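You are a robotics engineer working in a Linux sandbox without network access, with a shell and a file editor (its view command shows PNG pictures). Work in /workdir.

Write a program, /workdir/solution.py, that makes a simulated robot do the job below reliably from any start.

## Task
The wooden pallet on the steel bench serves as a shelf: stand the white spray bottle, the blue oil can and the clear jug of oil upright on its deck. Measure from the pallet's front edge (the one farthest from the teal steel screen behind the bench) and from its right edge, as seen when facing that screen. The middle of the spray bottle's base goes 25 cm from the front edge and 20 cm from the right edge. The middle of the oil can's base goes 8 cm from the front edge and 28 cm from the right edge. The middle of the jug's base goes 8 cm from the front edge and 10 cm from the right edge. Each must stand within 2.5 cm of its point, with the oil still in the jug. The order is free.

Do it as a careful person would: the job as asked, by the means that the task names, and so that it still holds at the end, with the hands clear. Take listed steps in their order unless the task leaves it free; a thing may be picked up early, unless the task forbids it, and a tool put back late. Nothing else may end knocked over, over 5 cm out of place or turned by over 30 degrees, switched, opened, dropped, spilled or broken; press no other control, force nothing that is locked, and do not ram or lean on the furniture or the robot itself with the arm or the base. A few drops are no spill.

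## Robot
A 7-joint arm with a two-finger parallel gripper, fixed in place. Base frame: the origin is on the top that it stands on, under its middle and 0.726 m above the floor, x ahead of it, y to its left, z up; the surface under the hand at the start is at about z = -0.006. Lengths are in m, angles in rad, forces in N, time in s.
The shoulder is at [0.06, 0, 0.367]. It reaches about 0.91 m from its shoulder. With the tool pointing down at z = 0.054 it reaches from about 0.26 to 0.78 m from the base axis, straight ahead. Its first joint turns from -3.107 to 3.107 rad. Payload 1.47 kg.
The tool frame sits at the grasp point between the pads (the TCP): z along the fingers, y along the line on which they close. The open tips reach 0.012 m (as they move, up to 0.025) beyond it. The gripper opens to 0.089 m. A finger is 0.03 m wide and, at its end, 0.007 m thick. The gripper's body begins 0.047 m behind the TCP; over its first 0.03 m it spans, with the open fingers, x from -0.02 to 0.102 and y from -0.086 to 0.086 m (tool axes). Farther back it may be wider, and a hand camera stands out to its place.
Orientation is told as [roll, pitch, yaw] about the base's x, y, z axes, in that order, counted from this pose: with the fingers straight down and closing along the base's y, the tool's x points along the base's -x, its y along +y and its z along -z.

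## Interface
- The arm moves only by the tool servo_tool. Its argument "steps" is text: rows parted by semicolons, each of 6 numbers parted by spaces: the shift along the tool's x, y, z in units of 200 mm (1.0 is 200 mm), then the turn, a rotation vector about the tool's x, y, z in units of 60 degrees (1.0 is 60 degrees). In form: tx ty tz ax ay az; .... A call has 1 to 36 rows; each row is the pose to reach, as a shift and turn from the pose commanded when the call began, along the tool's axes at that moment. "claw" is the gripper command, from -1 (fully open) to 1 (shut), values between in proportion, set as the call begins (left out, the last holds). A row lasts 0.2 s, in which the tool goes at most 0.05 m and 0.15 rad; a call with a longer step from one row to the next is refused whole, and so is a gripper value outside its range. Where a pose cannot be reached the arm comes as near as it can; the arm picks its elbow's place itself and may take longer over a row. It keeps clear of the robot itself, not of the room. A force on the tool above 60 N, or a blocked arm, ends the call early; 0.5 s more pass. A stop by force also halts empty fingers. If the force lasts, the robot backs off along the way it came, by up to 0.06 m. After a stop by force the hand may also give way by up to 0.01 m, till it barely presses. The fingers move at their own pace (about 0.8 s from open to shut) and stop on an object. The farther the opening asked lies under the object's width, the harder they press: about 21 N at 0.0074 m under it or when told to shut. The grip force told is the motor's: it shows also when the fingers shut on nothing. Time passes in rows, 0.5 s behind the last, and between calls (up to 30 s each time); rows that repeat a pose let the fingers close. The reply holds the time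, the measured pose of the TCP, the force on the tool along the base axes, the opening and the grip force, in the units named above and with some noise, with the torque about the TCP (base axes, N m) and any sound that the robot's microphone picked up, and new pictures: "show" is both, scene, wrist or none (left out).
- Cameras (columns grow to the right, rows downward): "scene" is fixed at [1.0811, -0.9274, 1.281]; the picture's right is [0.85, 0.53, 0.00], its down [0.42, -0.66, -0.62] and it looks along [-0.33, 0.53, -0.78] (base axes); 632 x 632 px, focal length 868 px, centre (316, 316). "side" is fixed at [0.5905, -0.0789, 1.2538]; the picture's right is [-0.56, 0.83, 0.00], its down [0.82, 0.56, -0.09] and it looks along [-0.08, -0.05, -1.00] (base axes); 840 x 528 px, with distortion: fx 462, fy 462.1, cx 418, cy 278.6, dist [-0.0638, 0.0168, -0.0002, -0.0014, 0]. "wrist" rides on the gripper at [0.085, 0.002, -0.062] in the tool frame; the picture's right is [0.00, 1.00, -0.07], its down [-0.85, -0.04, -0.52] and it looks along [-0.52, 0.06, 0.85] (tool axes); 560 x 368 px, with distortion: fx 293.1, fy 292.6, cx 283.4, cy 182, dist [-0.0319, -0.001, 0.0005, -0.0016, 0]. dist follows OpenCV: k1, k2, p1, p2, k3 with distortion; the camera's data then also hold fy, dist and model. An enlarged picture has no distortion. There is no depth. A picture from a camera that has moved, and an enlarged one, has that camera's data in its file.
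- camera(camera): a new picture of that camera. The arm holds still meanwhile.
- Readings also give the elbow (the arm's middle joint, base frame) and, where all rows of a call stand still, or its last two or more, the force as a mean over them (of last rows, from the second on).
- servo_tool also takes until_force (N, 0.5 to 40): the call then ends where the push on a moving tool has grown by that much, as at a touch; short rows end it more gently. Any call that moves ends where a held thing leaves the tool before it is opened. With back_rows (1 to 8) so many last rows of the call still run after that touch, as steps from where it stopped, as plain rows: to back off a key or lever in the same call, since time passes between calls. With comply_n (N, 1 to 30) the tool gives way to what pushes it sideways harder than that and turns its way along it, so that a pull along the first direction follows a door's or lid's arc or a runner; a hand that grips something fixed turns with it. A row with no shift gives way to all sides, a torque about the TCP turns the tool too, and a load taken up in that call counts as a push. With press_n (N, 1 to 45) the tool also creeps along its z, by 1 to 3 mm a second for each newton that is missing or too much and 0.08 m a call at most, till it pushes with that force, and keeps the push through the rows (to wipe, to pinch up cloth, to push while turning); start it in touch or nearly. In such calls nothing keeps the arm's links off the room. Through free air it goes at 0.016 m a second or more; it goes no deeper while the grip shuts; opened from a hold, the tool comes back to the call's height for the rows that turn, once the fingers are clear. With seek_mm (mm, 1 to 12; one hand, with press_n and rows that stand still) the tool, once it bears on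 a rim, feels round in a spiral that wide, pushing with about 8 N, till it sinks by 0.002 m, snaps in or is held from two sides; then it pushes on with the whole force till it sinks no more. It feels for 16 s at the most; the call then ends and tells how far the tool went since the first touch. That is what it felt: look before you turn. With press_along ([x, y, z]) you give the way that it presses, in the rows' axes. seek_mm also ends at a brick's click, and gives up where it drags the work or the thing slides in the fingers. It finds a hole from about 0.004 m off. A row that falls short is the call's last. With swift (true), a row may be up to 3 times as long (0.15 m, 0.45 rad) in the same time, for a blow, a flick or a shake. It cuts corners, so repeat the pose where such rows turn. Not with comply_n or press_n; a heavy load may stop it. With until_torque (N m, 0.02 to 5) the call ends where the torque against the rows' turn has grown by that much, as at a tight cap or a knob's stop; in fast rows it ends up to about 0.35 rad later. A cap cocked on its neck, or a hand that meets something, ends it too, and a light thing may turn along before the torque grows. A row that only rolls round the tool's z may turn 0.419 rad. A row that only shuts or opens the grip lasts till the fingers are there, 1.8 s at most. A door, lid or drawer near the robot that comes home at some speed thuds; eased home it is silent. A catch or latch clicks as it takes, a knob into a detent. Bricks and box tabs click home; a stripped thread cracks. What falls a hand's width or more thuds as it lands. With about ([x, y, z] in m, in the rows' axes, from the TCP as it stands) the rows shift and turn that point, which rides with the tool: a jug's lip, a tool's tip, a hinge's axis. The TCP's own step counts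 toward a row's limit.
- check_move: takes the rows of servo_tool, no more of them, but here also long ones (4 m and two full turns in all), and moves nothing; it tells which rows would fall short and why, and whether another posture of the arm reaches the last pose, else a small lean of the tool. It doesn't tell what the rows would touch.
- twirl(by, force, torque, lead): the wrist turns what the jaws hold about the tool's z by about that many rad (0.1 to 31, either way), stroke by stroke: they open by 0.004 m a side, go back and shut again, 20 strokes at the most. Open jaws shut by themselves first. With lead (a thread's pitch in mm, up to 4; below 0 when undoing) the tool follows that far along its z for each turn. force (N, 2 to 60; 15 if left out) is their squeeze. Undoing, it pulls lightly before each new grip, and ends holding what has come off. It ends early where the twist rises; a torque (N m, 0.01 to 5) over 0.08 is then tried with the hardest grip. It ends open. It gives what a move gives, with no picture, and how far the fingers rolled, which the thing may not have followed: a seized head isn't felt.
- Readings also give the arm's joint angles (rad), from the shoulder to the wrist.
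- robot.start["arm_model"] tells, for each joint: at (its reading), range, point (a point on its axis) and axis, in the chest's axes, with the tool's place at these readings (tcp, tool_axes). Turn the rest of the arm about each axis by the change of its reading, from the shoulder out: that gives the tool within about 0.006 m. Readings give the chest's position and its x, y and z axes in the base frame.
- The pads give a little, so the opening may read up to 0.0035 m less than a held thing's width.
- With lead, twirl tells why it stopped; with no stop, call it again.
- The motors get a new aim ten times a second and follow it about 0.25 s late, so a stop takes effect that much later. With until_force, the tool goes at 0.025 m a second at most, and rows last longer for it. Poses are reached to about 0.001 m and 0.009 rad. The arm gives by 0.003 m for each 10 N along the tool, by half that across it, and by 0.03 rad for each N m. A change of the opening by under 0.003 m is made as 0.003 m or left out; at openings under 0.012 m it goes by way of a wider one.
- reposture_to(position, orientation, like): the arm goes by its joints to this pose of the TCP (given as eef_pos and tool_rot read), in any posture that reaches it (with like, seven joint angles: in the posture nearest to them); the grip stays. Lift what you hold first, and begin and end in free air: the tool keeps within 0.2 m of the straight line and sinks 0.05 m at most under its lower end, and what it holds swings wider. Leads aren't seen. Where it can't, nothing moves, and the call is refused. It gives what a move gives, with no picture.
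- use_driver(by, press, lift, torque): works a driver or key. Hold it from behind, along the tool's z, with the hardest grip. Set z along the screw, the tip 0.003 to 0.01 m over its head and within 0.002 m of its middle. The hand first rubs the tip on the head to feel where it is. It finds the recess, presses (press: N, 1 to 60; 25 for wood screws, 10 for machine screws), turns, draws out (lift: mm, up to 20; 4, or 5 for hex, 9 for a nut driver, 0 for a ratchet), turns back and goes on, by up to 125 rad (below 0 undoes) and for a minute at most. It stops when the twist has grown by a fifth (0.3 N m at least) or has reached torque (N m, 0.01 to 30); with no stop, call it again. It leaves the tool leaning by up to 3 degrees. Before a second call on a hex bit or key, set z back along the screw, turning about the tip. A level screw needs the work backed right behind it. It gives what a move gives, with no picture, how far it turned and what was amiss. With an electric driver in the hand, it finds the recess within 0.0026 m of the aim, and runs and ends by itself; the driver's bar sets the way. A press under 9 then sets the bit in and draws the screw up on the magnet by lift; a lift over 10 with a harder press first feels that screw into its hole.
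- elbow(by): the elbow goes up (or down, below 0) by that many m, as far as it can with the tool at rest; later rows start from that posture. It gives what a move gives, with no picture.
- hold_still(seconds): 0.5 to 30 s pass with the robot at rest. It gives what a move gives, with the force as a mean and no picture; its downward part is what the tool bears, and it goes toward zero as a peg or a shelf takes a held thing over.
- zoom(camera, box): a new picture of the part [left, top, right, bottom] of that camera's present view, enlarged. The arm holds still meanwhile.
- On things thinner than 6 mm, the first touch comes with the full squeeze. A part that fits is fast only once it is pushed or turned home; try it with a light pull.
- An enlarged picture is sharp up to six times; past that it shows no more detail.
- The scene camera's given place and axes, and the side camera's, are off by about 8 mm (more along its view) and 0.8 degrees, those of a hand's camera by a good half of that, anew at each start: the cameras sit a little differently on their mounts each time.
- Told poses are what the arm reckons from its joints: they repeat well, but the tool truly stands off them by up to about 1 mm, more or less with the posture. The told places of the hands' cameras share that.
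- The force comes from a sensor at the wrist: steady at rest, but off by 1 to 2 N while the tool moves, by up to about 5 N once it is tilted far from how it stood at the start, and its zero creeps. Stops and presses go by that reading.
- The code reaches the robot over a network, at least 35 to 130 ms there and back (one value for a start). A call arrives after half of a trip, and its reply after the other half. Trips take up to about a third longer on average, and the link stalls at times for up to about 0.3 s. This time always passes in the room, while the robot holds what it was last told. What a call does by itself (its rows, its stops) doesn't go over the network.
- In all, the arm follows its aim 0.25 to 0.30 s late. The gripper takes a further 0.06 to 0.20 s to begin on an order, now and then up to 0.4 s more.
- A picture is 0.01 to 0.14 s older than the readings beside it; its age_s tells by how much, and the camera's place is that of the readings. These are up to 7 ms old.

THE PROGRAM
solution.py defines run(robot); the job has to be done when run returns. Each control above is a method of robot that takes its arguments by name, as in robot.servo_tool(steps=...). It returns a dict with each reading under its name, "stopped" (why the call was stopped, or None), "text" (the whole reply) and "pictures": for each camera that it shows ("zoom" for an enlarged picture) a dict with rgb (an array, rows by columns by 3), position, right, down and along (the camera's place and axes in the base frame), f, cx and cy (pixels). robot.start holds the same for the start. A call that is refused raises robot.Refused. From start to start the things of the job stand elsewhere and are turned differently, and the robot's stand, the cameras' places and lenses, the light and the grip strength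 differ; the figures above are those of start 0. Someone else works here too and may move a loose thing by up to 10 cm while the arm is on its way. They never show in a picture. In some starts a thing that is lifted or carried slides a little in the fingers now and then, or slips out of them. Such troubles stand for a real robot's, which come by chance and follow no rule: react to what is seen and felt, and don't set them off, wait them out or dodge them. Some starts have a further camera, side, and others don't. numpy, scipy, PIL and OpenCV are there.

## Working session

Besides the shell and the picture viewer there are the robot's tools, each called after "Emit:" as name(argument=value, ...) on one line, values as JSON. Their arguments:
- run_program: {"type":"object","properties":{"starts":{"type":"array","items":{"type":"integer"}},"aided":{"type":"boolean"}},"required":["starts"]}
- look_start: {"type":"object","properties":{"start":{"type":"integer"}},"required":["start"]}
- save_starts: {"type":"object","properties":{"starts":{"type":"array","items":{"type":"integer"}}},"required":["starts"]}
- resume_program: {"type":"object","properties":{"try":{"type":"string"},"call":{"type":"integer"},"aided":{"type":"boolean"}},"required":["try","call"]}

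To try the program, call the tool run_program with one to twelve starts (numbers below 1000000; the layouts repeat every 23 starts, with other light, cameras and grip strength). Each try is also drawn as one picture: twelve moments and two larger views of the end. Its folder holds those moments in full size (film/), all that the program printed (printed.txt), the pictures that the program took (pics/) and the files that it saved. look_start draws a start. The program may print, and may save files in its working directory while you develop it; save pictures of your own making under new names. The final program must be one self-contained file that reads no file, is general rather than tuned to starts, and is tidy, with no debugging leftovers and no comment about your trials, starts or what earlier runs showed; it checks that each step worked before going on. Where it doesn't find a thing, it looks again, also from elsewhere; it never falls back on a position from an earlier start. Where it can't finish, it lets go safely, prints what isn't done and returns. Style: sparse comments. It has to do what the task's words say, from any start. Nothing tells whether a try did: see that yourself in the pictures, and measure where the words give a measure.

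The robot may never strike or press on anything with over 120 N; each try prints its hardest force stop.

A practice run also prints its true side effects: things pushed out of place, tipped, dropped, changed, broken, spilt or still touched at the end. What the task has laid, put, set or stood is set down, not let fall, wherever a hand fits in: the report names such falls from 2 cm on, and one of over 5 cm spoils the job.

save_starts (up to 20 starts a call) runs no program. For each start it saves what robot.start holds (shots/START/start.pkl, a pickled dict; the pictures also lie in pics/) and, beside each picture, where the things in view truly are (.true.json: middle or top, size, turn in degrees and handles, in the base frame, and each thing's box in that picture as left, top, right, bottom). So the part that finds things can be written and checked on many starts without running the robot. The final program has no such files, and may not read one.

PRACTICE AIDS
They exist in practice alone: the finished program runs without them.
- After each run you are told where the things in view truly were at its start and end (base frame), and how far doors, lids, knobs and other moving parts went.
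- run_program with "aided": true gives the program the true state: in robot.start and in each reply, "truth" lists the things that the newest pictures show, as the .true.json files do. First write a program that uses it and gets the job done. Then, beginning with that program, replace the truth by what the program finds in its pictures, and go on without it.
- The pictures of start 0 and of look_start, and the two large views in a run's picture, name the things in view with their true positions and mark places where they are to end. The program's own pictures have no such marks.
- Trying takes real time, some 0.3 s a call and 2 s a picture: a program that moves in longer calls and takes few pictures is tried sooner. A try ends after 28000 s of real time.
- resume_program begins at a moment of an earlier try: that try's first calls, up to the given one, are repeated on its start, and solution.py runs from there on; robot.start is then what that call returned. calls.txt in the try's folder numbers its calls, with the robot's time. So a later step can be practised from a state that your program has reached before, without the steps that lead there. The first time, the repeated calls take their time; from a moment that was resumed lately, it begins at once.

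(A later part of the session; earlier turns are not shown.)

Emit:
run_program(starts=[518905,323839,95571,875443,307810,119360,780947,514875,616789,138555,34946,98523])

```text
start 518905: the program ran to its end; ended at 347 s after 172 calls; force stops 0; side effects: none; picture: runs/044_start518905/film.png
truly, at the start (base frame, m): spray bottle middle [0.341, 0.104, 0.126], turned -141.0 degrees; front of the pallet top [0.85, 0.146, 0.121], turned -142.0 degrees; oil can middle [0.618, 0.358, 0.084], turned -49.0 degrees; oil jug middle [0.327, 0.324, 0.064], turned -140.0 degrees; spray bottle trigger middle [0.369, 0.126, 0.216], turned to -0.0 degrees (shut 0.0, open 20.0); steel sleeve middle [0.531, 0.022, 0.061], turned 62.0 degrees; steel sleeve middle [0.539, -0.005, 0.066], turned 8.0 degrees
truly, at the end (base frame, m): spray bottle middle [0.875, 0.083, 0.256], turned 126.0 degrees; front of the pallet top [0.85, 0.146, 0.121], turned -142.0 degrees; oil can middle [0.834, 0.24, 0.214], turned 89.0 degrees; oil jug middle [0.68, 0.157, 0.194], turned 167.0 degrees; spray bottle trigger middle [0.897, 0.053, 0.346], turned to -0.0 degrees (shut 0.0, open 20.0); lined carton right flap middle [1.018, 0.236, 0.228], turned to 256.0 degrees (shut 0.0, open 256.0); paper wrapper middle [0.983, 0.376, 0.157], its own corners [[0.957, 0.333, 0.158], [1.022, 0.402, 0.158], [1.01, 0.418, 0.151], [0.94, 0.352, 0.151]], 29% lying open; paper wrapper middle [0.972, 0.388, 0.136], its own corners [[0.998, 0.43, 0.141], [0.932, 0.362, 0.14], [0.947, 0.344, 0.13], [1.015, 0.412, 0.131]], 30% lying open; paper wrapper middle [1.005, 0.355, 0.157], its own corners [[1.032, 0.396, 0.162], [0.965, 0.328, 0.162], [0.978, 0.312, 0.149], [1.047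, 0.378, 0.149]], 28% lying open; lined carton near flap middle [0.973, 0.503, 0.266], turned to 186.0 degrees (shut 0.0, open 186.0); paper wrapper middle [0.996, 0.363, 0.136], its own corners [[0.97, 0.321, 0.141], [1.037, 0.389, 0.141], [1.021, 0.406, 0.129], [0.953, 0.338, 0.131]], 29% lying open; paper wrapper middle [1.015, 0.343, 0.137], its own corners [[1.041, 0.386, 0.141], [0.975, 0.317, 0.141], [0.991, 0.3, 0.129], [1.058, 0.368, 0.131]], 28% lying open; paper wrapper middle [1.047, 0.31, 0.157], its own corners [[1.022, 0.268, 0.159], [1.085, 0.337, 0.159], [1.074, 0.353, 0.152], [1.004, 0.286, 0.151]], 28% lying open; paper wrapper middle [1.038, 0.32, 0.137], its own corners [[1.012, 0.278, 0.142], [1.078, 0.347, 0.142], [1.064, 0.362, 0.129], [0.996, 0.295, 0.129]], 29% lying open; loose paper wrapper middle [0.77, 0.39, 0.0], its own corners [[0.791, 0.435, -0.004], [0.73, 0.361, -0.005], [0.757, 0.339, -0.009], [0.818, 0.413, -0.006]], 38% lying open; paper wrapper middle [1.069, 0.289, 0.157], its own corners [[1.095, 0.331, 0.16], [1.03, 0.263, 0.16], [1.042, 0.247, 0.147], [1.111, 0.312, 0.149]], 29% lying open
truly, parts that move: spray bottle trigger turns from 0 (shut) to 20 (open) degrees: -0 at the start, -0 to -0 on the way, -0 at the end; flapped carton left flap turns from 0 (shut) to 130 (open) degrees: 130 at the start, 130 to 130 on the way, 130 at the end; flapped carton right flap turns from 0 (shut) to 178 (open) degrees: 178 at the start, 178 to 178 on the way, 178 at the end; flapped carton near flap turns from 0 (shut) to 186 (open) degrees: 186 at the start, 186 to 186 on the way, 186 at the end; lined carton right flap turns from 0 (shut) to 256 (open) degrees: 256 at the start, 256 to 256 on the way, 256 at the end; lined carton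 near flap turns from 0 (shut) to 186 (open) degrees: 186 at the start, 186 to 186 on the way, 186 at the end
The spray bottle stands 4 mm from its point.
The oil can stands 1 mm from its point.
The jug stands 2 mm from its point.

start 323839: the program ran to its end; ended at 284 s after 141 calls; force stops 0; side effects: none; picture: runs/044_start323839/film.png
truly, at the start (base frame, m): spray bottle middle [0.2, 0.364, 0.129], turned -137.0 degrees; front of the pallet top [0.769, 0.252, 0.124], turned -133.0 degrees; oil can middle [0.495, 0.559, 0.086], turned -37.0 degrees; oil jug middle [0.349, 0.171, 0.067], turned -139.0 degrees; spray bottle trigger middle [0.227, 0.389, 0.22], turned to -0.0 degrees (shut 0.0, open 20.0)
truly, at the end (base frame, m): spray bottle middle [0.806, 0.196, 0.259], turned 166.0 degrees; front of the pallet top [0.769, 0.252, 0.124], turned -133.0 degrees; oil can middle [0.727, 0.398, 0.216], turned -72.0 degrees; oil jug middle [0.6, 0.234, 0.197], turned -151.0 degrees; spray bottle trigger middle [0.841, 0.187, 0.35], turned to -0.0 degrees (shut 0.0, open 20.0); lined carton right flap middle [0.921, 0.366, 0.231], turned to 256.0 degrees (shut 0.0, open 256.0); paper wrapper middle [0.866, 0.5, 0.16], its own corners [[0.847, 0.454, 0.161], [0.9, 0.532, 0.161], [0.886, 0.546, 0.154], [0.827, 0.47, 0.154]], 29% lying open; lined carton near flap middle [0.837, 0.624, 0.269], turned to 186.0 degrees (shut 0.0, open 186.0); paper wrapper middle [0.89, 0.482, 0.16], its own corners [[0.91, 0.527, 0.165], [0.855, 0.45, 0.165], [0.87, 0.436, 0.152], [0.929, 0.512, 0.152]], 28% lying open; paper wrapper middle [0.88, 0.489, 0.14], its own corners [[0.861, 0.443, 0.144], [0.917, 0.521, 0.144], [0.898, 0.536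, 0.132], [0.842, 0.458, 0.134]], 29% lying open; paper wrapper middle [0.903, 0.473, 0.14], its own corners [[0.922, 0.518, 0.144], [0.866, 0.441, 0.144], [0.884, 0.426, 0.133], [0.941, 0.503, 0.134]], 28% lying open; paper wrapper middle [0.939, 0.444, 0.16], its own corners [[0.92, 0.399, 0.162], [0.973, 0.477, 0.162], [0.959, 0.491, 0.155], [0.9, 0.414, 0.154]], 28% lying open; paper wrapper middle [0.928, 0.453, 0.14], its own corners [[0.909, 0.407, 0.145], [0.964, 0.485, 0.145], [0.948, 0.499, 0.132], [0.891, 0.421, 0.133]], 29% lying open; loose paper wrapper middle [0.653, 0.482, 0.004], its own corners [[0.667, 0.53, -0.001], [0.618, 0.447, -0.002], [0.648, 0.429, -0.006], [0.697, 0.512, -0.003]], 38% lying open; paper wrapper middle [0.963, 0.427, 0.16], its own corners [[0.983, 0.472, 0.164], [0.929, 0.395, 0.163], [0.943, 0.381, 0.15], [1.002, 0.456, 0.152]], 29% lying open; steel sleeve middle [0.948, 0.561, 0.161], turned -127.0 degrees
truly, parts that move: spray bottle trigger turns from 0 (shut) to 20 (open) degrees: -0 at the start, -0 to -0 on the way, -0 at the end; flapped carton left flap turns from 0 (shut) to 130 (open) degrees: 130 at the start, 130 to 130 on the way, 130 at the end; flapped carton right flap turns from 0 (shut) to 178 (open) degrees: 178 at the start, 178 to 178 on the way, 178 at the end; lined carton right flap turns from 0 (shut) to 256 (open) degrees: 256 at the start, 256 to 256 on the way, 256 at the end; lined carton near flap turns from 0 (shut) to 186 (open) degrees: 186 at the start, 186 to 186 on the way, 186 at the end; small carton near flap turns from 0 (shut) to 172 (open) degrees: 172 at the start, 172 to 172 on the way, 172 at the end
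The spray bottle stands 3 mm from its point.
The oil can stands 1 mm from its point.
The jug stands 3 mm from its point.

start 95571: the program ran to its end; ended at 361 s after 180 calls; force stops 0; side effects: none; picture: runs/044_start95571/film.png
truly, at the start (base frame, m): spray bottle middle [0.531, 0.063, 0.13], turned 179.0 degrees; front of the pallet top [0.854, -0.343, 0.125], turned -179.0 degrees; oil can middle [0.674, 0.073, 0.085], turned -93.0 degrees; oil jug middle [0.343, -0.072, 0.068], turned 180.0 degrees; spray bottle trigger middle [0.567, 0.063, 0.221], turned to -0.0 degrees (shut 0.0, open 20.0)
truly, at the end (base frame, m): spray bottle middle [0.841, -0.409, 0.26], turned -155.0 degrees; front of the pallet top [0.854, -0.343, 0.125], turned -179.0 degrees; oil can middle [0.93, -0.213, 0.215], turned -123.0 degrees; oil jug middle [0.72, -0.252, 0.198], turned -147.0 degrees; spray bottle trigger middle [0.874, -0.394, 0.351], turned to -0.0 degrees (shut 0.0, open 20.0); lined carton right flap middle [1.042, -0.373, 0.233], turned to 256.0 degrees (shut 0.0, open 256.0); paper wrapper middle [1.1, -0.241, 0.161], its own corners [[1.053, -0.259, 0.162], [1.146, -0.243, 0.162], [1.147, -0.223, 0.155], [1.051, -0.233, 0.155]], 29% lying open; lined carton near flap middle [1.169, -0.133, 0.27], turned to 186.0 degrees (shut 0.0, open 186.0); paper wrapper middle [1.098, -0.224, 0.141], its own corners [[1.144, -0.207, 0.145], [1.05, -0.221, 0.144], [1.052, -0.244, 0.134], [1.147, -0.231, 0.135]], 30% lying open; paper wrapper middle [1.104, -0.27, 0.162], its own corners [[1.15, -0.254, 0.166], [1.056, -0.268, 0.166], [1.057, -0.288, 0.153], [1.152, -0.277, 0.153]], 28% lying open; paper wrapper middle [1.106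, -0.286, 0.141], its own corners [[1.152, -0.268, 0.145], [1.058, -0.282, 0.145], [1.059, -0.306, 0.134], [1.155, -0.292, 0.135]], 28% lying open; paper wrapper middle [1.111, -0.332, 0.161], its own corners [[1.065, -0.35, 0.163], [1.158, -0.333, 0.163], [1.158, -0.314, 0.156], [1.062, -0.324, 0.156]], 28% lying open; paper wrapper middle [1.11, -0.318, 0.141], its own corners [[1.063, -0.336, 0.147], [1.158, -0.321, 0.146], [1.156, -0.3, 0.133], [1.061, -0.313, 0.134]], 29% lying open; loose paper wrapper middle [0.939, -0.1, 0.005], its own corners [[0.983, -0.077, 0.0], [0.889, -0.099, -0.001], [0.897, -0.133, -0.004], [0.991, -0.111, -0.002]], 38% lying open; paper wrapper middle [1.115, -0.361, 0.161], its own corners [[1.162, -0.344, 0.165], [1.068, -0.359, 0.164], [1.068, -0.379, 0.151], [1.163, -0.369, 0.153]], 29% lying open; paper wrapper middle [1.117, -0.38, 0.141], its own corners [[1.071, -0.396, 0.146], [1.165, -0.383, 0.146], [1.164, -0.361, 0.133], [1.068, -0.374, 0.134]], 28% lying open
truly, parts that move: spray bottle trigger turns from 0 (shut) to 20 (open) degrees: -0 at the start, -0 to -0 on the way, -0 at the end; flapped carton left flap turns from 0 (shut) to 130 (open) degrees: 130 at the start, 130 to 130 on the way, 130 at the end; flapped carton near flap turns from 0 (shut) to 186 (open) degrees: 186 at the start, 186 to 186 on the way, 186 at the end; lined carton right flap turns from 0 (shut) to 256 (open) degrees: 256 at the start, 256 to 256 on the way, 256 at the end; lined carton near flap turns from 0 (shut) to 186 (open) degrees: 186 at the start, 186 to 186 on the way, 186 at the end
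The spray bottle stands 2 mm from its point.
The oil can stands 2 mm from its point.
The jug stands 5 mm from its point.

start 875443: the program ran to its end; ended at 392 s after 183 calls; force stops 0; side effects: none; picture: runs/044_start875443/film.png
truly, at the start (base frame, m): spray bottle middle [0.181, -0.162, 0.131], turned -97.0 degrees; front of the pallet top [0.408, -0.063, 0.126], turned -97.0 degrees; oil can middle [0.075, 0.356, 0.083], turned -2.0 degrees; oil jug middle [0.04, -0.405, 0.069], turned -97.0 degrees; spray bottle trigger middle [0.185, -0.126, 0.221], turned to -0.0 degrees (shut 0.0, open 20.0); steel sleeve middle [0.377, -0.397, 0.077], turned -67.0 degrees; steel sleeve middle [0.336, -0.431, 0.087], turned -130.0 degrees; steel sleeve middle [0.308, -0.38, 0.071], turned 35.0 degrees; steel sleeve middle [0.289, -0.359, 0.066], turned 89.0 degrees; steel sleeve middle [0.383, -0.372, 0.062], turned 14.0 degrees; steel sleeve middle [0.437, -0.393, 0.067], turned -91.0 degrees; rusty steel sleeve middle [0.351, -0.478, 0.089], turned -116.0 degrees; steel sleeve middle [0.332, -0.422, 0.064], turned 7.0 degrees; steel sleeve middle [0.415, -0.421, 0.061], turned -85.0 degrees; steel sleeve middle [0.313, -0.378, 0.044], turned 15.0 degrees; steel sleeve middle [0.338, -0.402, 0.047], turned 2.0 degrees
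truly, at the end (base frame, m): spray bottle middle [0.47, -0.083, 0.261], turned -55.0 degrees; front of the pallet top [0.408, -0.063, 0.126], turned -97.0 degrees; oil can middle [0.288, 0.024, 0.213], turned -28.0 degrees; oil jug middle [0.305, -0.167, 0.199], turned 6.0 degrees; spray bottle trigger middle [0.449, -0.053, 0.351], turned to -0.0 degrees (shut 0.0, open 20.0); lined carton right flap middle [0.464, 0.119, 0.233], turned to 256.0 degrees (shut 0.0, open 256.0); paper wrapper middle [0.37, 0.194, 0.162], its own corners [[0.36, 0.242, 0.167], [0.361, 0.147, 0.167], [0.381, 0.145, 0.154], [0.384, 0.241, 0.154]], 28% lying open; lined carton near flap middle [0.243, 0.277, 0.271], turned to 186.0 degrees (shut 0.0, open 186.0); paper wrapper middle [0.34, 0.194, 0.162], its own corners [[0.352, 0.145, 0.163], [0.348, 0.24, 0.163], [0.329, 0.243, 0.156], [0.326, 0.147, 0.156]], 29% lying open; paper wrapper middle [0.432, 0.193, 0.162], its own corners [[0.444, 0.144, 0.164], [0.44, 0.238, 0.164], [0.421, 0.241, 0.157], [0.418, 0.145, 0.156]], 28% lying open; plastic liner bag middle [0.45, 0.302, 0.28]; paper wrapper middle [0.358, 0.194, 0.141], its own corners [[0.37, 0.145, 0.146], [0.369, 0.241, 0.146], [0.345, 0.242, 0.134], [0.346, 0.146, 0.136]], 29% lying open; paper wrapper middle [0.462, 0.193, 0.162], its own corners [[0.451, 0.241, 0.165], [0.453, 0.146, 0.164], [0.473, 0.144, 0.152], [0.476, 0.239, 0.153]], 29% lying open; paper wrapper middle [0.386, 0.194, 0.141], its own corners [[0.374, 0.242, 0.146], [0.375, 0.146, 0.146], [0.399, 0.145, 0.134], [0.399, 0.241, 0.136]], 28% lying open; paper wrapper middle [0.324, 0.194, 0.141], its own corners [[0.313, 0.242, 0.146], [0.314, 0.147, 0.145], [0.338, 0.146, 0.135], [0.337, 0.242, 0.136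]], 30% lying open; paper wrapper middle [0.419, 0.193, 0.142], its own corners [[0.429, 0.145, 0.147], [0.428, 0.24, 0.147], [0.407, 0.241, 0.134], [0.407, 0.145, 0.134]], 29% lying open
truly, parts that move: spray bottle trigger turns from 0 (shut) to 20 (open) degrees: -0 at the start, -0 to -0 on the way, -0 at the end; lined carton right flap turns from 0 (shut) to 256 (open) degrees: 256 at the start, 256 to 256 on the way, 256 at the end; lined carton far flap turns from 0 (shut) to 152 (open) degrees: 152 at the start, 152 to 152 on the way, 152 at the end; lined carton left flap turns from 0 (shut) to 178 (open) degrees: 178 at the start, 178 to 178 on the way, 178 at the end; lined carton near flap turns from 0 (shut) to 186 (open) degrees: 186 at the start, 186 to 186 on the way, 186 at the end; waste carton right flap turns from 0 (shut) to 174 (open) degrees: 174 at the start, 174 to 174 on the way, 174 at the end; small carton near flap turns from 0 (shut) to 172 (open) degrees: 172 at the start, 172 to 172 on the way, 172 at the end
The spray bottle stands 2 mm from its point.
The oil can stands 3 mm from its point.
The jug stands 3 mm from its point.

start 307810: the program ran to its end; ended at 519 s after 233 calls; force stops 0; side effects: none; picture: runs/044_start307810/film.png
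truly, at the start (base frame, m): spray bottle middle [0.257, 0.443, 0.13], turned -132.0 degrees; front of the pallet top [0.743, 0.215, 0.125], turned -134.0 degrees; oil can middle [0.637, 0.734, 0.092], turned -47.0 degrees; oil jug middle [0.331, 0.13, 0.067], turned -138.0 degrees; spray bottle trigger middle [0.282, 0.47, 0.22], turned to -0.0 degrees (shut 0.0, open 20.0)
truly, at the end (base frame, m): spray bottle middle [0.781, 0.159, 0.26], turned 145.0 degrees; front of the pallet top [0.743, 0.215, 0.125], turned -134.0 degrees; oil can middle [0.732, 0.313, 0.222], turned 134.0 degrees; oil jug middle [0.573, 0.198, 0.197], turned -149.0 degrees; spray bottle trigger middle [0.811, 0.138, 0.35], turned to -0.0 degrees (shut 0.0, open 20.0); lined carton right flap middle [0.897, 0.326, 0.232], turned to 256.0 degrees (shut 0.0, open 256.0); paper wrapper middle [0.844, 0.46, 0.16], its own corners [[0.824, 0.415, 0.162], [0.879, 0.492, 0.162], [0.865, 0.506, 0.154], [0.805, 0.432, 0.155]], 29% lying open; lined carton near flap middle [0.817, 0.586, 0.27], turned to 186.0 degrees (shut 0.0, open 186.0); paper wrapper middle [0.832, 0.471, 0.14], its own corners [[0.852, 0.516, 0.144], [0.795, 0.44, 0.144], [0.813, 0.424, 0.133], [0.871, 0.501, 0.135]], 30% lying open; paper wrapper middle [0.868, 0.443, 0.161], its own corners [[0.889, 0.487, 0.166], [0.833, 0.411, 0.165], [0.848, 0.397, 0.153], [0.907, 0.472, 0.152]], 28% lying open; paper wrapper middle [0.881, 0.433, 0.14], its own corners [[0.901, 0.478, 0.144], [0.844, 0.402, 0.144], [0.862, 0.386, 0.133], [0.92, 0.463, 0.135]], 28% lying open; paper wrapper middle [0.916, 0.404, 0.161], its own corners [[0.897, 0.359, 0.163], [0.951, 0.436, 0.163], [0.937, 0.45, 0.155], [0.877, 0.375, 0.155]],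 28% lying open; paper wrapper middle [0.906, 0.413, 0.14], its own corners [[0.885, 0.368, 0.146], [0.942, 0.444, 0.145], [0.926, 0.458, 0.133], [0.868, 0.382, 0.133]], 29% lying open; paper wrapper middle [0.941, 0.386, 0.16], its own corners [[0.961, 0.431, 0.164], [0.905, 0.355, 0.163], [0.919, 0.341, 0.151], [0.98, 0.415, 0.152]], 29% lying open; loose paper wrapper middle [0.631, 0.447, 0.004], its own corners [[0.646, 0.494, 0.0], [0.595, 0.412, -0.001], [0.625, 0.394, -0.005], [0.676, 0.476, -0.003]], 38% lying open; paper wrapper middle [0.955, 0.374, 0.141], its own corners [[0.934, 0.33, 0.146], [0.991, 0.406, 0.146], [0.975, 0.42, 0.132], [0.916, 0.344, 0.134]], 28% lying open
truly, parts that move: spray bottle trigger turns from 0 (shut) to 20 (open) degrees: -0 at the start, -0 to -0 on the way, -0 at the end; flapped carton left flap turns from 0 (shut) to 130 (open) degrees: 130 at the start, 130 to 130 on the way, 130 at the end; flapped carton right flap turns from 0 (shut) to 178 (open) degrees: 178 at the start, 178 to 178 on the way, 178 at the end; lined carton near flap turns from 0 (shut) to 186 (open) degrees: 186 at the start, 186 to 186 on the way, 186 at the end; lined carton right flap turns from 0 (shut) to 256 (open) degrees: 256 at the start, 256 to 256 on the way, 256 at the end
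The spray bottle stands 1 mm from its point.
The oil can stands 1 mm from its point.
The jug stands 2 mm from its point.

start 119360: the program ran to its end; ended at 392 s after 179 calls; force stops 0; side effects: none; picture: runs/044_start119360/film.png
truly, at the start (base frame, m): spray bottle middle [0.406, -0.47, 0.125], turned 135.0 degrees; front of the pallet top [0.066, -0.647, 0.12], turned 134.0 degrees; oil can middle [0.573, -0.579, 0.081], turned -142.0 degrees; oil jug middle [0.266, -0.333, 0.063], turned 138.0 degrees; spray bottle trigger middle [0.432, -0.496, 0.216], turned to -0.0 degrees (shut 0.0, open 20.0); lined carton near flap middle [0.433, -0.738, 0.265], turned to 186.0 degrees (shut 0.0, open 186.0)
truly, at the end (base frame, m): spray bottle middle [0.008, -0.684, 0.255], turned 110.0 degrees; front of the pallet top [0.066, -0.647, 0.12], turned 134.0 degrees; oil can middle [0.21, -0.609, 0.211], turned -162.0 degrees; oil jug middle [0.06, -0.48, 0.193], turned 108.0 degrees; spray bottle trigger middle [0.021, -0.718, 0.346], turned to -0.0 degrees (shut 0.0, open 20.0); lined carton near flap middle [0.433, -0.738, 0.265], turned to 186.0 degrees (shut 0.0, open 186.0); lined carton right flap middle [0.17, -0.807, 0.228], turned to 256.0 degrees (shut 0.0, open 256.0); paper wrapper middle [0.306, -0.76, 0.156], its own corners [[0.262, -0.738, 0.157], [0.336, -0.796, 0.157], [0.351, -0.783, 0.15], [0.279, -0.719, 0.15]], 29% lying open; paper wrapper middle [0.317, -0.748, 0.136], its own corners [[0.361, -0.77, 0.14], [0.288, -0.71, 0.139], [0.271, -0.727, 0.129], [0.345, -0.789, 0.13]], 30% lying open; paper wrapper middle [0.287, -0.783, 0.157], its own corners [[0.331, -0.806, 0.161], [0.257, -0.746, 0.161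], [0.243, -0.76, 0.148], [0.315, -0.823, 0.148]], 28% lying open; paper wrapper middle [0.295, -0.774, 0.136], its own corners [[0.25, -0.752, 0.14], [0.324, -0.812, 0.14], [0.34, -0.795, 0.128], [0.266, -0.733, 0.13]], 29% lying open; paper wrapper middle [0.277, -0.795, 0.136], its own corners [[0.321, -0.817, 0.14], [0.247, -0.756, 0.14], [0.231, -0.774, 0.129], [0.305, -0.835, 0.13]], 28% lying open; paper wrapper middle [0.247, -0.829, 0.156], its own corners [[0.202, -0.808, 0.158], [0.277, -0.865, 0.158], [0.291, -0.852, 0.151], [0.219, -0.789, 0.151]], 28% lying open; paper wrapper middle [0.256, -0.819, 0.136], its own corners [[0.212, -0.797, 0.142], [0.286, -0.857, 0.141], [0.3, -0.842, 0.128], [0.227, -0.78, 0.129]], 29% lying open; paper wrapper middle [0.228, -0.853, 0.156], its own corners [[0.272, -0.875, 0.16], [0.198, -0.816, 0.159], [0.183, -0.83, 0.146], [0.254, -0.893, 0.148]], 29% lying open; loose paper wrapper middle [0.302, -0.546, 0.0], its own corners [[0.349, -0.563, -0.005], [0.269, -0.509, -0.006], [0.25, -0.538, -0.009], [0.329, -0.592, -0.007]], 38% lying open
truly, parts that move: spray bottle trigger turns from 0 (shut) to 20 (open) degrees: -0 at the start, -0 to -0 on the way, -0 at the end; lined carton near flap turns from 0 (shut) to 186 (open) degrees: 186 at the start, 186 to 186 on the way, 186 at the end; lined carton right flap turns from 0 (shut) to 256 (open) degrees: 256 at the start, 256 to 256 on the way, 256 at the end; waste carton right flap turns from 0 (shut) to 174 (open) degrees: 174 at the start, 174 to 174 on the way, 174 at the end
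The spray bottle stands 1 mm from its point.
The oil can stands 6 mm from its point.
The jug stands 3 mm from its point.

start 780947: the program ran to its end; ended at 259 s after 134 calls; force stops 0; side effects: none; picture: runs/044_start780947/film.png
truly, at the start (base frame, m): spray bottle middle [0.358, 0.137, 0.126], turned 179.0 degrees; front of the pallet top [0.689, -0.38, 0.121], turned 180.0 degrees; oil can middle [0.717, 0.028, 0.085], turned -88.0 degrees; oil jug middle [0.242, 0.008, 0.063], turned -178.0 degrees; spray bottle trigger middle [0.395, 0.136, 0.216], turned to -0.0 degrees (shut 0.0, open 20.0)
truly, at the end (base frame, m): spray bottle middle [0.674, -0.447, 0.256], turned 148.0 degrees; front of the pallet top [0.689, -0.38, 0.121], turned 180.0 degrees; oil can middle [0.767, -0.252, 0.215], turned -122.0 degrees; oil jug middle [0.558, -0.265, 0.193], turned 160.0 degrees; spray bottle trigger middle [0.705, -0.466, 0.346], turned to -0.0 degrees (shut 0.0, open 20.0); lined carton right flap middle [0.876, -0.416, 0.228], turned to 256.0 degrees (shut 0.0, open 256.0); paper wrapper middle [0.937, -0.285, 0.156], its own corners [[0.89, -0.302, 0.158], [0.983, -0.288, 0.158], [0.985, -0.269, 0.15], [0.889, -0.276, 0.15]], 29% lying open; lined carton near flap middle [1.009, -0.179, 0.266], turned to 186.0 degrees (shut 0.0, open 186.0); paper wrapper middle [0.94, -0.315, 0.157], its own corners [[0.987, -0.3, 0.161], [0.893, -0.311, 0.161], [0.893, -0.331, 0.149], [0.988, -0.323, 0.148]], 28% lying open; paper wrapper middle [0.942, -0.33, 0.136], its own corners [[0.989, -0.314, 0.14], [0.894, -0.325, 0.14], [0.895, -0.349, 0.129], [0.99, -0.338, 0.131]], 28% lying open; paper wrapper middle [0.946, -0.376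, 0.156], its own corners [[0.899, -0.393, 0.159], [0.992, -0.379, 0.158], [0.993, -0.36, 0.151], [0.897, -0.368, 0.151]], 28% lying open; paper wrapper middle [0.945, -0.363, 0.136], its own corners [[0.898, -0.379, 0.142], [0.993, -0.367, 0.141], [0.992, -0.346, 0.129], [0.896, -0.356, 0.129]], 29% lying open; loose paper wrapper middle [0.78, -0.14, 0.0], its own corners [[0.825, -0.118, -0.005], [0.731, -0.138, -0.005], [0.738, -0.172, -0.009], [0.832, -0.152, -0.007]], 38% lying open; paper wrapper middle [0.949, -0.406, 0.156], its own corners [[0.996, -0.39, 0.16], [0.902, -0.402, 0.159], [0.902, -0.422, 0.146], [0.997, -0.415, 0.148]], 29% lying open; paper wrapper middle [0.951, -0.425, 0.136], its own corners [[0.904, -0.44, 0.142], [0.998, -0.429, 0.141], [0.998, -0.407, 0.128], [0.902, -0.418, 0.129]], 28% lying open; paper wrapper middle [1.038, -0.303, 0.157], its own corners [[1.085, -0.289, 0.163], [0.99, -0.301, 0.162], [0.991, -0.318, 0.146], [1.086, -0.309, 0.149]], 28% lying open
truly, parts that move: spray bottle trigger turns from 0 (shut) to 20 (open) degrees: -0 at the start, -0 to -0 on the way, -0 at the end; lined carton right flap turns from 0 (shut) to 256 (open) degrees: 256 at the start, 256 to 256 on the way, 256 at the end; lined carton near flap turns from 0 (shut) to 186 (open) degrees: 186 at the start, 186 to 186 on the way, 186 at the end; flapped carton near flap turns from 0 (shut) to 186 (open) degrees: 186 at the start, 186 to 186 on the way, 186 at the end
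The spray bottle stands 1 mm from its point.
The oil can stands 2 mm from its point.
The jug stands 4 mm from its point.

start 514875: the program ran to its end; ended at 306 s after 159 calls; force stops 0; side effects: none; picture: runs/044_start514875/film.png
truly, at the start (base frame, m): spray bottle middle [0.652, 0.285, 0.129], turned -138.0 degrees; front of the pallet top [0.867, 0.179, 0.124], turned -139.0 degrees; oil can middle [0.598, 0.567, 0.082], turned -47.0 degrees; oil jug middle [0.337, 0.094, 0.066], turned -142.0 degrees
truly, at the end (base frame, m): spray bottle middle [0.9, 0.121, 0.259], turned -123.0 degrees; front of the pallet top [0.867, 0.179, 0.124], turned -139.0 degrees; oil can middle [0.835, 0.324, 0.212], turned -70.0 degrees; oil jug middle [0.701, 0.176, 0.196], turned -144.0 degrees; spray bottle trigger middle [0.92, 0.152, 0.349], turned to -0.0 degrees (shut 0.0, open 20.0); lined carton right flap middle [1.031, 0.275, 0.231], turned to 256.0 degrees (shut 0.0, open 256.0); paper wrapper middle [0.99, 0.414, 0.159], its own corners [[0.966, 0.371, 0.161], [1.027, 0.442, 0.16], [1.015, 0.458, 0.153], [0.948, 0.389, 0.153]], 29% lying open; lined carton near flap middle [0.974, 0.541, 0.269], turned to 186.0 degrees (shut 0.0, open 186.0); paper wrapper middle [1.012, 0.394, 0.16], its own corners [[1.037, 0.436, 0.164], [0.974, 0.365, 0.164], [0.987, 0.35, 0.152], [1.054, 0.419, 0.151]], 28% lying open; paper wrapper middle [1.003, 0.402, 0.139], its own corners [[0.979, 0.358, 0.143], [1.043, 0.429, 0.143], [1.026, 0.446, 0.131], [0.962, 0.375, 0.134]], 29% lying open; paper wrapper middle [1.023, 0.383, 0.139], its own corners [[1.047, 0.426, 0.143], [0.984, 0.355, 0.143], [1.0, 0.338, 0.132], [1.065, 0.409,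 0.134]], 28% lying open; paper wrapper middle [1.057, 0.351, 0.159], its own corners [[1.033, 0.308, 0.161], [1.093, 0.38, 0.161], [1.081, 0.395, 0.154], [1.015, 0.326, 0.154]], 28% lying open; paper wrapper middle [1.047, 0.361, 0.139], its own corners [[1.022, 0.318, 0.145], [1.086, 0.389, 0.144], [1.071, 0.404, 0.132], [1.006, 0.333, 0.132]], 29% lying open; loose paper wrapper middle [0.776, 0.419, 0.003], its own corners [[0.795, 0.465, -0.002], [0.738, 0.388, -0.003], [0.765, 0.367, -0.006], [0.823, 0.444, -0.004]], 38% lying open; paper wrapper middle [1.079, 0.331, 0.159], its own corners [[1.104, 0.374, 0.163], [1.041, 0.303, 0.162], [1.054, 0.288, 0.149], [1.121, 0.356, 0.151]], 29% lying open; paper wrapper middle [1.046, 0.5, 0.139], its own corners [[1.07, 0.544, 0.142], [1.006, 0.472, 0.142], [1.024, 0.454, 0.133], [1.088, 0.526, 0.137]], 29% lying open
truly, parts that move: flapped carton left flap turns from 0 (shut) to 130 (open) degrees: 130 at the start, 130 to 130 on the way, 130 at the end; flapped carton right flap turns from 0 (shut) to 178 (open) degrees: 178 at the start, 178 to 178 on the way, 178 at the end; spray bottle trigger turns from 0 (shut) to 20 (open) degrees: -0 at the start, -0 to -0 on the way, -0 at the end; lined carton near flap turns from 0 (shut) to 186 (open) degrees: 186 at the start, 186 to 186 on the way, 186 at the end; flapped carton near flap turns from 0 (shut) to 186 (open) degrees: 186 at the start, 186 to 186 on the way, 186 at the end; lined carton right flap turns from 0 (shut) to 256 (open) degrees: 256 at the start, 256 to 256 on the way, 256 at the end
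The spray bottle stands 1 mm from its point.
The oil can stands 4 mm from its point.
The jug stands 3 mm from its point.

start 616789: the program ran to its end; ended at 421 s after 204 calls; force stops 0; side effects: none; picture: runs/044_start616789/film.png
truly, at the start (base frame, m): spray bottle middle [0.677, -0.216, 0.127], turned 176.0 degrees; front of the pallet top [0.689, -0.453, 0.122], turned 176.0 degrees; oil can middle [0.87, -0.028, 0.086], turned -90.0 degrees; oil jug middle [0.238, 0.015, 0.065], turned 174.0 degrees; spray bottle trigger middle [0.714, -0.219, 0.218], turned to -0.0 degrees (shut 0.0, open 20.0)
truly, at the end (base frame, m): spray bottle middle [0.67, -0.517, 0.257], turned 155.0 degrees; front of the pallet top [0.689, -0.453, 0.122], turned 176.0 degrees; oil can middle [0.778, -0.33, 0.216], turned -127.0 degrees; oil jug middle [0.565, -0.333, 0.195], turned 149.0 degrees; spray bottle trigger middle [0.704, -0.533, 0.348], turned to -0.0 degrees (shut 0.0, open 20.0); lined carton right flap middle [0.873, -0.5, 0.229], turned to 256.0 degrees (shut 0.0, open 256.0); paper wrapper middle [0.942, -0.374, 0.158], its own corners [[0.894, -0.387, 0.159], [0.988, -0.38, 0.159], [0.991, -0.361, 0.152], [0.894, -0.362, 0.152]], 29% lying open; lined carton near flap middle [1.021, -0.273, 0.267], turned to 186.0 degrees (shut 0.0, open 186.0); paper wrapper middle [0.942, -0.357, 0.138], its own corners [[0.989, -0.344, 0.142], [0.895, -0.349, 0.141], [0.894, -0.373, 0.131], [0.99, -0.369, 0.132]], 30% lying open; paper wrapper middle [0.944, -0.404, 0.158], its own corners [[0.991, -0.391, 0.163], [0.897, -0.397, 0.163], [0.895, -0.417, 0.15], [0.991, -0.415, 0.15]], 28% lying open; paper wrapper middle [0.943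, -0.392, 0.138], its own corners [[0.895, -0.405, 0.142], [0.991, -0.4, 0.142], [0.991, -0.377, 0.13], [0.895, -0.381, 0.132]], 29% lying open; paper wrapper middle [0.944, -0.419, 0.138], its own corners [[0.992, -0.406, 0.142], [0.896, -0.411, 0.142], [0.896, -0.435, 0.131], [0.992, -0.43, 0.132]], 28% lying open; paper wrapper middle [0.945, -0.465, 0.158], its own corners [[0.897, -0.479, 0.16], [0.991, -0.471, 0.16], [0.993, -0.452, 0.153], [0.897, -0.454, 0.152]], 28% lying open; paper wrapper middle [0.945, -0.452, 0.138], its own corners [[0.897, -0.465, 0.143], [0.992, -0.459, 0.143], [0.993, -0.438, 0.13], [0.897, -0.442, 0.131]], 29% lying open; loose paper wrapper middle [0.795, -0.219, 0.002], its own corners [[0.841, -0.2, -0.003], [0.745, -0.214, -0.004], [0.75, -0.248, -0.008], [0.846, -0.234, -0.005]], 38% lying open; paper wrapper middle [0.947, -0.495, 0.158], its own corners [[0.994, -0.482, 0.162], [0.9, -0.488, 0.161], [0.898, -0.508, 0.148], [0.994, -0.507, 0.15]], 29% lying open
truly, parts that move: spray bottle trigger turns from 0 (shut) to 20 (open) degrees: -0 at the start, -0 to -0 on the way, -0 at the end; lined carton right flap turns from 0 (shut) to 256 (open) degrees: 256 at the start, 256 to 256 on the way, 256 at the end; lined carton near flap turns from 0 (shut) to 186 (open) degrees: 186 at the start, 186 to 186 on the way, 186 at the end; small carton near flap turns from 0 (shut) to 172 (open) degrees: 172 at the start, 172 to 172 on the way, 172 at the end; waste carton right flap turns from 0 (shut) to 174 (open) degrees: 174 at the start, 174 to 174 on the way, 174 at the end; flapped carton near flap turns from 0 (shut) to 186 (open) degrees: 186 at the start, 186 to 186 on the way, 186 at the end
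jug: the jug isn't where it was
jug: the jug isn't where it was
The spray bottle stands 1 mm from its point.
The oil can stands 2 mm from its point.
The jug stands 2 mm from its point.

start 138555: the program ran to its end; ended at 288 s after 145 calls; force stops 0; side effects: none; picture: runs/044_start138555/film.png
truly, at the start (base frame, m): spray bottle middle [0.394, 0.345, 0.126], turned -131.0 degrees; front of the pallet top [0.763, 0.256, 0.121], turned -131.0 degrees; oil can middle [0.517, 0.53, 0.08], turned -46.0 degrees; oil jug middle [0.173, 0.292, 0.064], turned -133.0 degrees; spray bottle trigger middle [0.419, 0.373, 0.217], turned to -0.0 degrees (shut 0.0, open 20.0)
truly, at the end (base frame, m): spray bottle middle [0.805, 0.204, 0.256], turned -141.0 degrees; front of the pallet top [0.763, 0.256, 0.121], turned -131.0 degrees; oil can middle [0.711, 0.395, 0.21], turned -62.0 degrees; oil jug middle [0.595, 0.237, 0.194], turned -178.0 degrees; spray bottle trigger middle [0.833, 0.227, 0.347], turned to -0.0 degrees (shut 0.0, open 20.0); lined carton right flap middle [0.911, 0.376, 0.228], turned to 256.0 degrees (shut 0.0, open 256.0); paper wrapper middle [0.85, 0.507, 0.157], its own corners [[0.832, 0.46, 0.158], [0.882, 0.54, 0.158], [0.868, 0.554, 0.151], [0.812, 0.476, 0.151]], 29% lying open; lined carton near flap middle [0.815, 0.63, 0.266], turned to 186.0 degrees (shut 0.0, open 186.0); paper wrapper middle [0.836, 0.516, 0.137], its own corners [[0.854, 0.562, 0.141], [0.802, 0.483, 0.14], [0.82, 0.468, 0.13], [0.874, 0.548, 0.131]], 30% lying open; paper wrapper middle [0.875, 0.49, 0.157], its own corners [[0.893, 0.536, 0.162], [0.841, 0.456, 0.162], [0.857, 0.444, 0.149], [0.912, 0.522, 0.149]], 28%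 lying open; paper wrapper middle [0.864, 0.497, 0.137], its own corners [[0.847, 0.45, 0.141], [0.9, 0.53, 0.141], [0.881, 0.544, 0.129], [0.827, 0.464, 0.131]], 29% lying open; paper wrapper middle [0.887, 0.481, 0.137], its own corners [[0.905, 0.528, 0.141], [0.852, 0.448, 0.141], [0.871, 0.433, 0.13], [0.925, 0.513, 0.131]], 28% lying open; paper wrapper middle [0.925, 0.455, 0.157], its own corners [[0.908, 0.408, 0.159], [0.957, 0.488, 0.159], [0.943, 0.502, 0.152], [0.887, 0.423, 0.151]], 28% lying open; loose paper wrapper middle [0.637, 0.48, 0.001], its own corners [[0.65, 0.528, -0.004], [0.604, 0.444, -0.005], [0.634, 0.427, -0.009], [0.68, 0.512, -0.006]], 38% lying open; paper wrapper middle [0.914, 0.462, 0.137], its own corners [[0.896, 0.416, 0.142], [0.948, 0.496, 0.142], [0.932, 0.509, 0.129], [0.878, 0.43, 0.13]], 29% lying open; paper wrapper middle [0.95, 0.438, 0.157], its own corners [[0.968, 0.484, 0.161], [0.917, 0.405, 0.16], [0.932, 0.392, 0.147], [0.988, 0.469, 0.149]], 29% lying open
truly, parts that move: spray bottle trigger turns from 0 (shut) to 20 (open) degrees: -0 at the start, -0 to -0 on the way, -0 at the end; flapped carton left flap turns from 0 (shut) to 130 (open) degrees: 130 at the start, 130 to 130 on the way, 130 at the end; flapped carton right flap turns from 0 (shut) to 178 (open) degrees: 178 at the start, 178 to 178 on the way, 178 at the end; lined carton near flap turns from 0 (shut) to 186 (open) degrees: 186 at the start, 186 to 186 on the way, 186 at the end; lined carton right flap turns from 0 (shut) to 256 (open) degrees: 256 at the start, 256 to 256 on the way, 256 at the end
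The spray bottle stands 1 mm from its point.
The oil can stands 2 mm from its point.
The jug stands 3 mm from its point.

start 34946: the program ran to its end; ended at 301 s after 146 calls; force stops 0; side effects: none; picture: runs/044_start34946/film.png
truly, at the start (base frame, m): spray bottle middle [0.423, 0.349, 0.131], turned -138.0 degrees; front of the pallet top [0.852, 0.205, 0.126], turned -137.0 degrees; oil can middle [0.576, 0.483, 0.082], turned -42.0 degrees; oil jug middle [0.342, 0.09, 0.068], turned -133.0 degrees; spray bottle trigger middle [0.45, 0.374, 0.221], turned to -0.0 degrees (shut 0.0, open 20.0)
truly, at the end (base frame, m): spray bottle middle [0.885, 0.149, 0.261], turned 141.0 degrees; front of the pallet top [0.852, 0.205, 0.126], turned -137.0 degrees; oil can middle [0.811, 0.348, 0.212], turned -64.0 degrees; oil jug middle [0.685, 0.195, 0.198], turned -138.0 degrees; spray bottle trigger middle [0.914, 0.126, 0.351], turned to -0.0 degrees (shut 0.0, open 20.0); lined carton right flap middle [1.013, 0.306, 0.233], turned to 256.0 degrees (shut 0.0, open 256.0); paper wrapper middle [0.968, 0.443, 0.161], its own corners [[0.946, 0.399, 0.163], [1.005, 0.473, 0.163], [0.992, 0.488, 0.155], [0.927, 0.417, 0.156]], 29% lying open; lined carton near flap middle [0.949, 0.57, 0.271], turned to 186.0 degrees (shut 0.0, open 186.0); paper wrapper middle [0.956, 0.455, 0.141], its own corners [[0.979, 0.498, 0.145], [0.918, 0.426, 0.145], [0.935, 0.409, 0.134], [0.998, 0.482, 0.136]], 30% lying open; paper wrapper middle [0.991, 0.424, 0.162], its own corners [[1.015, 0.467, 0.167], [0.954, 0.394, 0.166], [0.968, 0.38, 0.154], [1.032, 0.451, 0.153]], 28% lying open; paper wrapper middle [0.982, 0.432, 0.141], its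 own corners [[0.959, 0.388, 0.146], [1.021, 0.461, 0.145], [1.004, 0.477, 0.134], [0.941, 0.404, 0.136]], 29% lying open; paper wrapper middle [1.003, 0.414, 0.141], its own corners [[1.026, 0.458, 0.145], [0.964, 0.385, 0.145], [0.981, 0.368, 0.134], [1.044, 0.441, 0.136]], 28% lying open; loose paper wrapper middle [0.754, 0.442, 0.005], its own corners [[0.773, 0.489, 0.001], [0.717, 0.41, 0.0], [0.745, 0.39, -0.004], [0.801, 0.469, -0.002]], 38% lying open; paper wrapper middle [1.037, 0.383, 0.162], its own corners [[1.014, 0.339, 0.164], [1.073, 0.413, 0.164], [1.06, 0.427, 0.156], [0.996, 0.356, 0.156]], 28% lying open; paper wrapper middle [1.027, 0.392, 0.141], its own corners [[1.004, 0.348, 0.147], [1.065, 0.422, 0.146], [1.05, 0.436, 0.134], [0.987, 0.364, 0.134]], 29% lying open; paper wrapper middle [1.06, 0.364, 0.161], its own corners [[1.083, 0.407, 0.165], [1.023, 0.334, 0.164], [1.036, 0.319, 0.152], [1.101, 0.39, 0.153]], 29% lying open
truly, parts that move: spray bottle trigger turns from 0 (shut) to 20 (open) degrees: -0 at the start, -0 to -0 on the way, -0 at the end; flapped carton left flap turns from 0 (shut) to 130 (open) degrees: 130 at the start, 130 to 130 on the way, 130 at the end; flapped carton right flap turns from 0 (shut) to 178 (open) degrees: 178 at the start, 178 to 178 on the way, 178 at the end; strapped carton right flap turns from 0 (shut) to 135 (open) degrees: 135 at the start, 135 to 135 on the way, 135 at the end; lined carton right flap turns from 0 (shut) to 256 (open) degrees: 256 at the start, 256 to 256 on the way, 256 at the end; lined carton near flap turns from 0 (shut) to 186 (open) degrees: 186 at the start, 186 to 186 on the way, 186 at the end; flapped carton near flap turns from 0 (shut) to 186 (open) degrees: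 186 at the start, 186 to 186 on the way, 186 at the end
The spray bottle stands 4 mm from its point.
The oil can stands 7 mm from its point.
The jug stands 2 mm from its point.

start 98523: the program ran to its end; ended at 284 s after 138 calls; force stops 0; side effects: none; picture: runs/044_start98523/film.png
truly, at the start (base frame, m): spray bottle middle [0.496, 0.336, 0.126], turned -140.0 degrees; front of the pallet top [0.789, 0.178, 0.121], turned -135.0 degrees; oil can middle [0.536, 0.583, 0.087], turned -49.0 degrees; oil jug middle [0.301, 0.392, 0.063], turned -137.0 degrees; spray bottle trigger middle [0.524, 0.359, 0.216], turned to -0.0 degrees (shut 0.0, open 20.0)
truly, at the end (base frame, m): spray bottle middle [0.825, 0.122, 0.256], turned 177.0 degrees; front of the pallet top [0.789, 0.178, 0.121], turned -135.0 degrees; oil can middle [0.753, 0.326, 0.217], turned -74.0 degrees; oil jug middle [0.62, 0.173, 0.193], turned 166.0 degrees; spray bottle trigger middle [0.862, 0.119, 0.346], turned to -0.0 degrees (shut 0.0, open 20.0); lined carton right flap middle [0.946, 0.285, 0.228], turned to 256.0 degrees (shut 0.0, open 256.0); lined carton near flap middle [0.873, 0.546, 0.266], turned to 186.0 degrees (shut 0.0, open 186.0); paper wrapper middle [0.897, 0.42, 0.156], its own corners [[0.876, 0.375, 0.158], [0.932, 0.451, 0.158], [0.919, 0.465, 0.15], [0.856, 0.392, 0.15]], 29% lying open; paper wrapper middle [0.92, 0.402, 0.157], its own corners [[0.943, 0.446, 0.161], [0.884, 0.371, 0.161], [0.899, 0.357, 0.149], [0.96, 0.43, 0.148]], 28% lying open; paper wrapper middle [0.911, 0.409, 0.136], its own corners [[0.89, 0.364, 0.14], [0.949, 0.439, 0.14], [0.931, 0.455, 0.128], [0.871, 0.38, 0.131]], 29% lying open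; paper wrapper middle [0.932, 0.391, 0.136], its own corners [[0.954, 0.436, 0.14], [0.895, 0.361, 0.14], [0.912, 0.345, 0.129], [0.972, 0.42, 0.131]], 28% lying open; paper wrapper middle [0.968, 0.362, 0.156], its own corners [[0.947, 0.317, 0.159], [1.003, 0.393, 0.158], [0.99, 0.407, 0.151], [0.927, 0.334, 0.151]], 28% lying open; loose paper wrapper middle [0.683, 0.412, 0.0], its own corners [[0.7, 0.459, -0.005], [0.647, 0.379, -0.005], [0.676, 0.36, -0.009], [0.729, 0.44, -0.007]], 38% lying open; paper wrapper middle [0.958, 0.371, 0.136], its own corners [[0.936, 0.326, 0.142], [0.994, 0.401, 0.141], [0.979, 0.415, 0.129], [0.918, 0.341, 0.129]], 29% lying open; paper wrapper middle [0.991, 0.343, 0.156], its own corners [[1.013, 0.388, 0.16], [0.955, 0.313, 0.159], [0.969, 0.298, 0.146], [1.031, 0.371, 0.148]], 29% lying open; paper wrapper middle [0.948, 0.51, 0.137], its own corners [[0.969, 0.555, 0.139], [0.91, 0.479, 0.139], [0.929, 0.463, 0.13], [0.988, 0.538, 0.134]], 29% lying open
truly, parts that move: spray bottle trigger turns from 0 (shut) to 20 (open) degrees: -0 at the start, -0 to -0 on the way, -0 at the end; flapped carton left flap turns from 0 (shut) to 130 (open) degrees: 130 at the start, 130 to 130 on the way, 130 at the end; flapped carton right flap turns from 0 (shut) to 178 (open) degrees: 178 at the start, 178 to 178 on the way, 178 at the end; flapped carton near flap turns from 0 (shut) to 186 (open) degrees: 186 at the start, 186 to 186 on the way, 186 at the end; lined carton right flap turns from 0 (shut) to 256 (open) degrees: 256 at the start, 256 to 256 on the way, 256 at the end; lined carton near flap turns from 0 (shut) to 186 (open) degrees: 186 at the start, 186 to 186 on the way, 186 at the end
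The spray bottle stands 1 mm from its point.
The oil can stands 1 mm from its point.
The jug stands 3 mm from its point.
```

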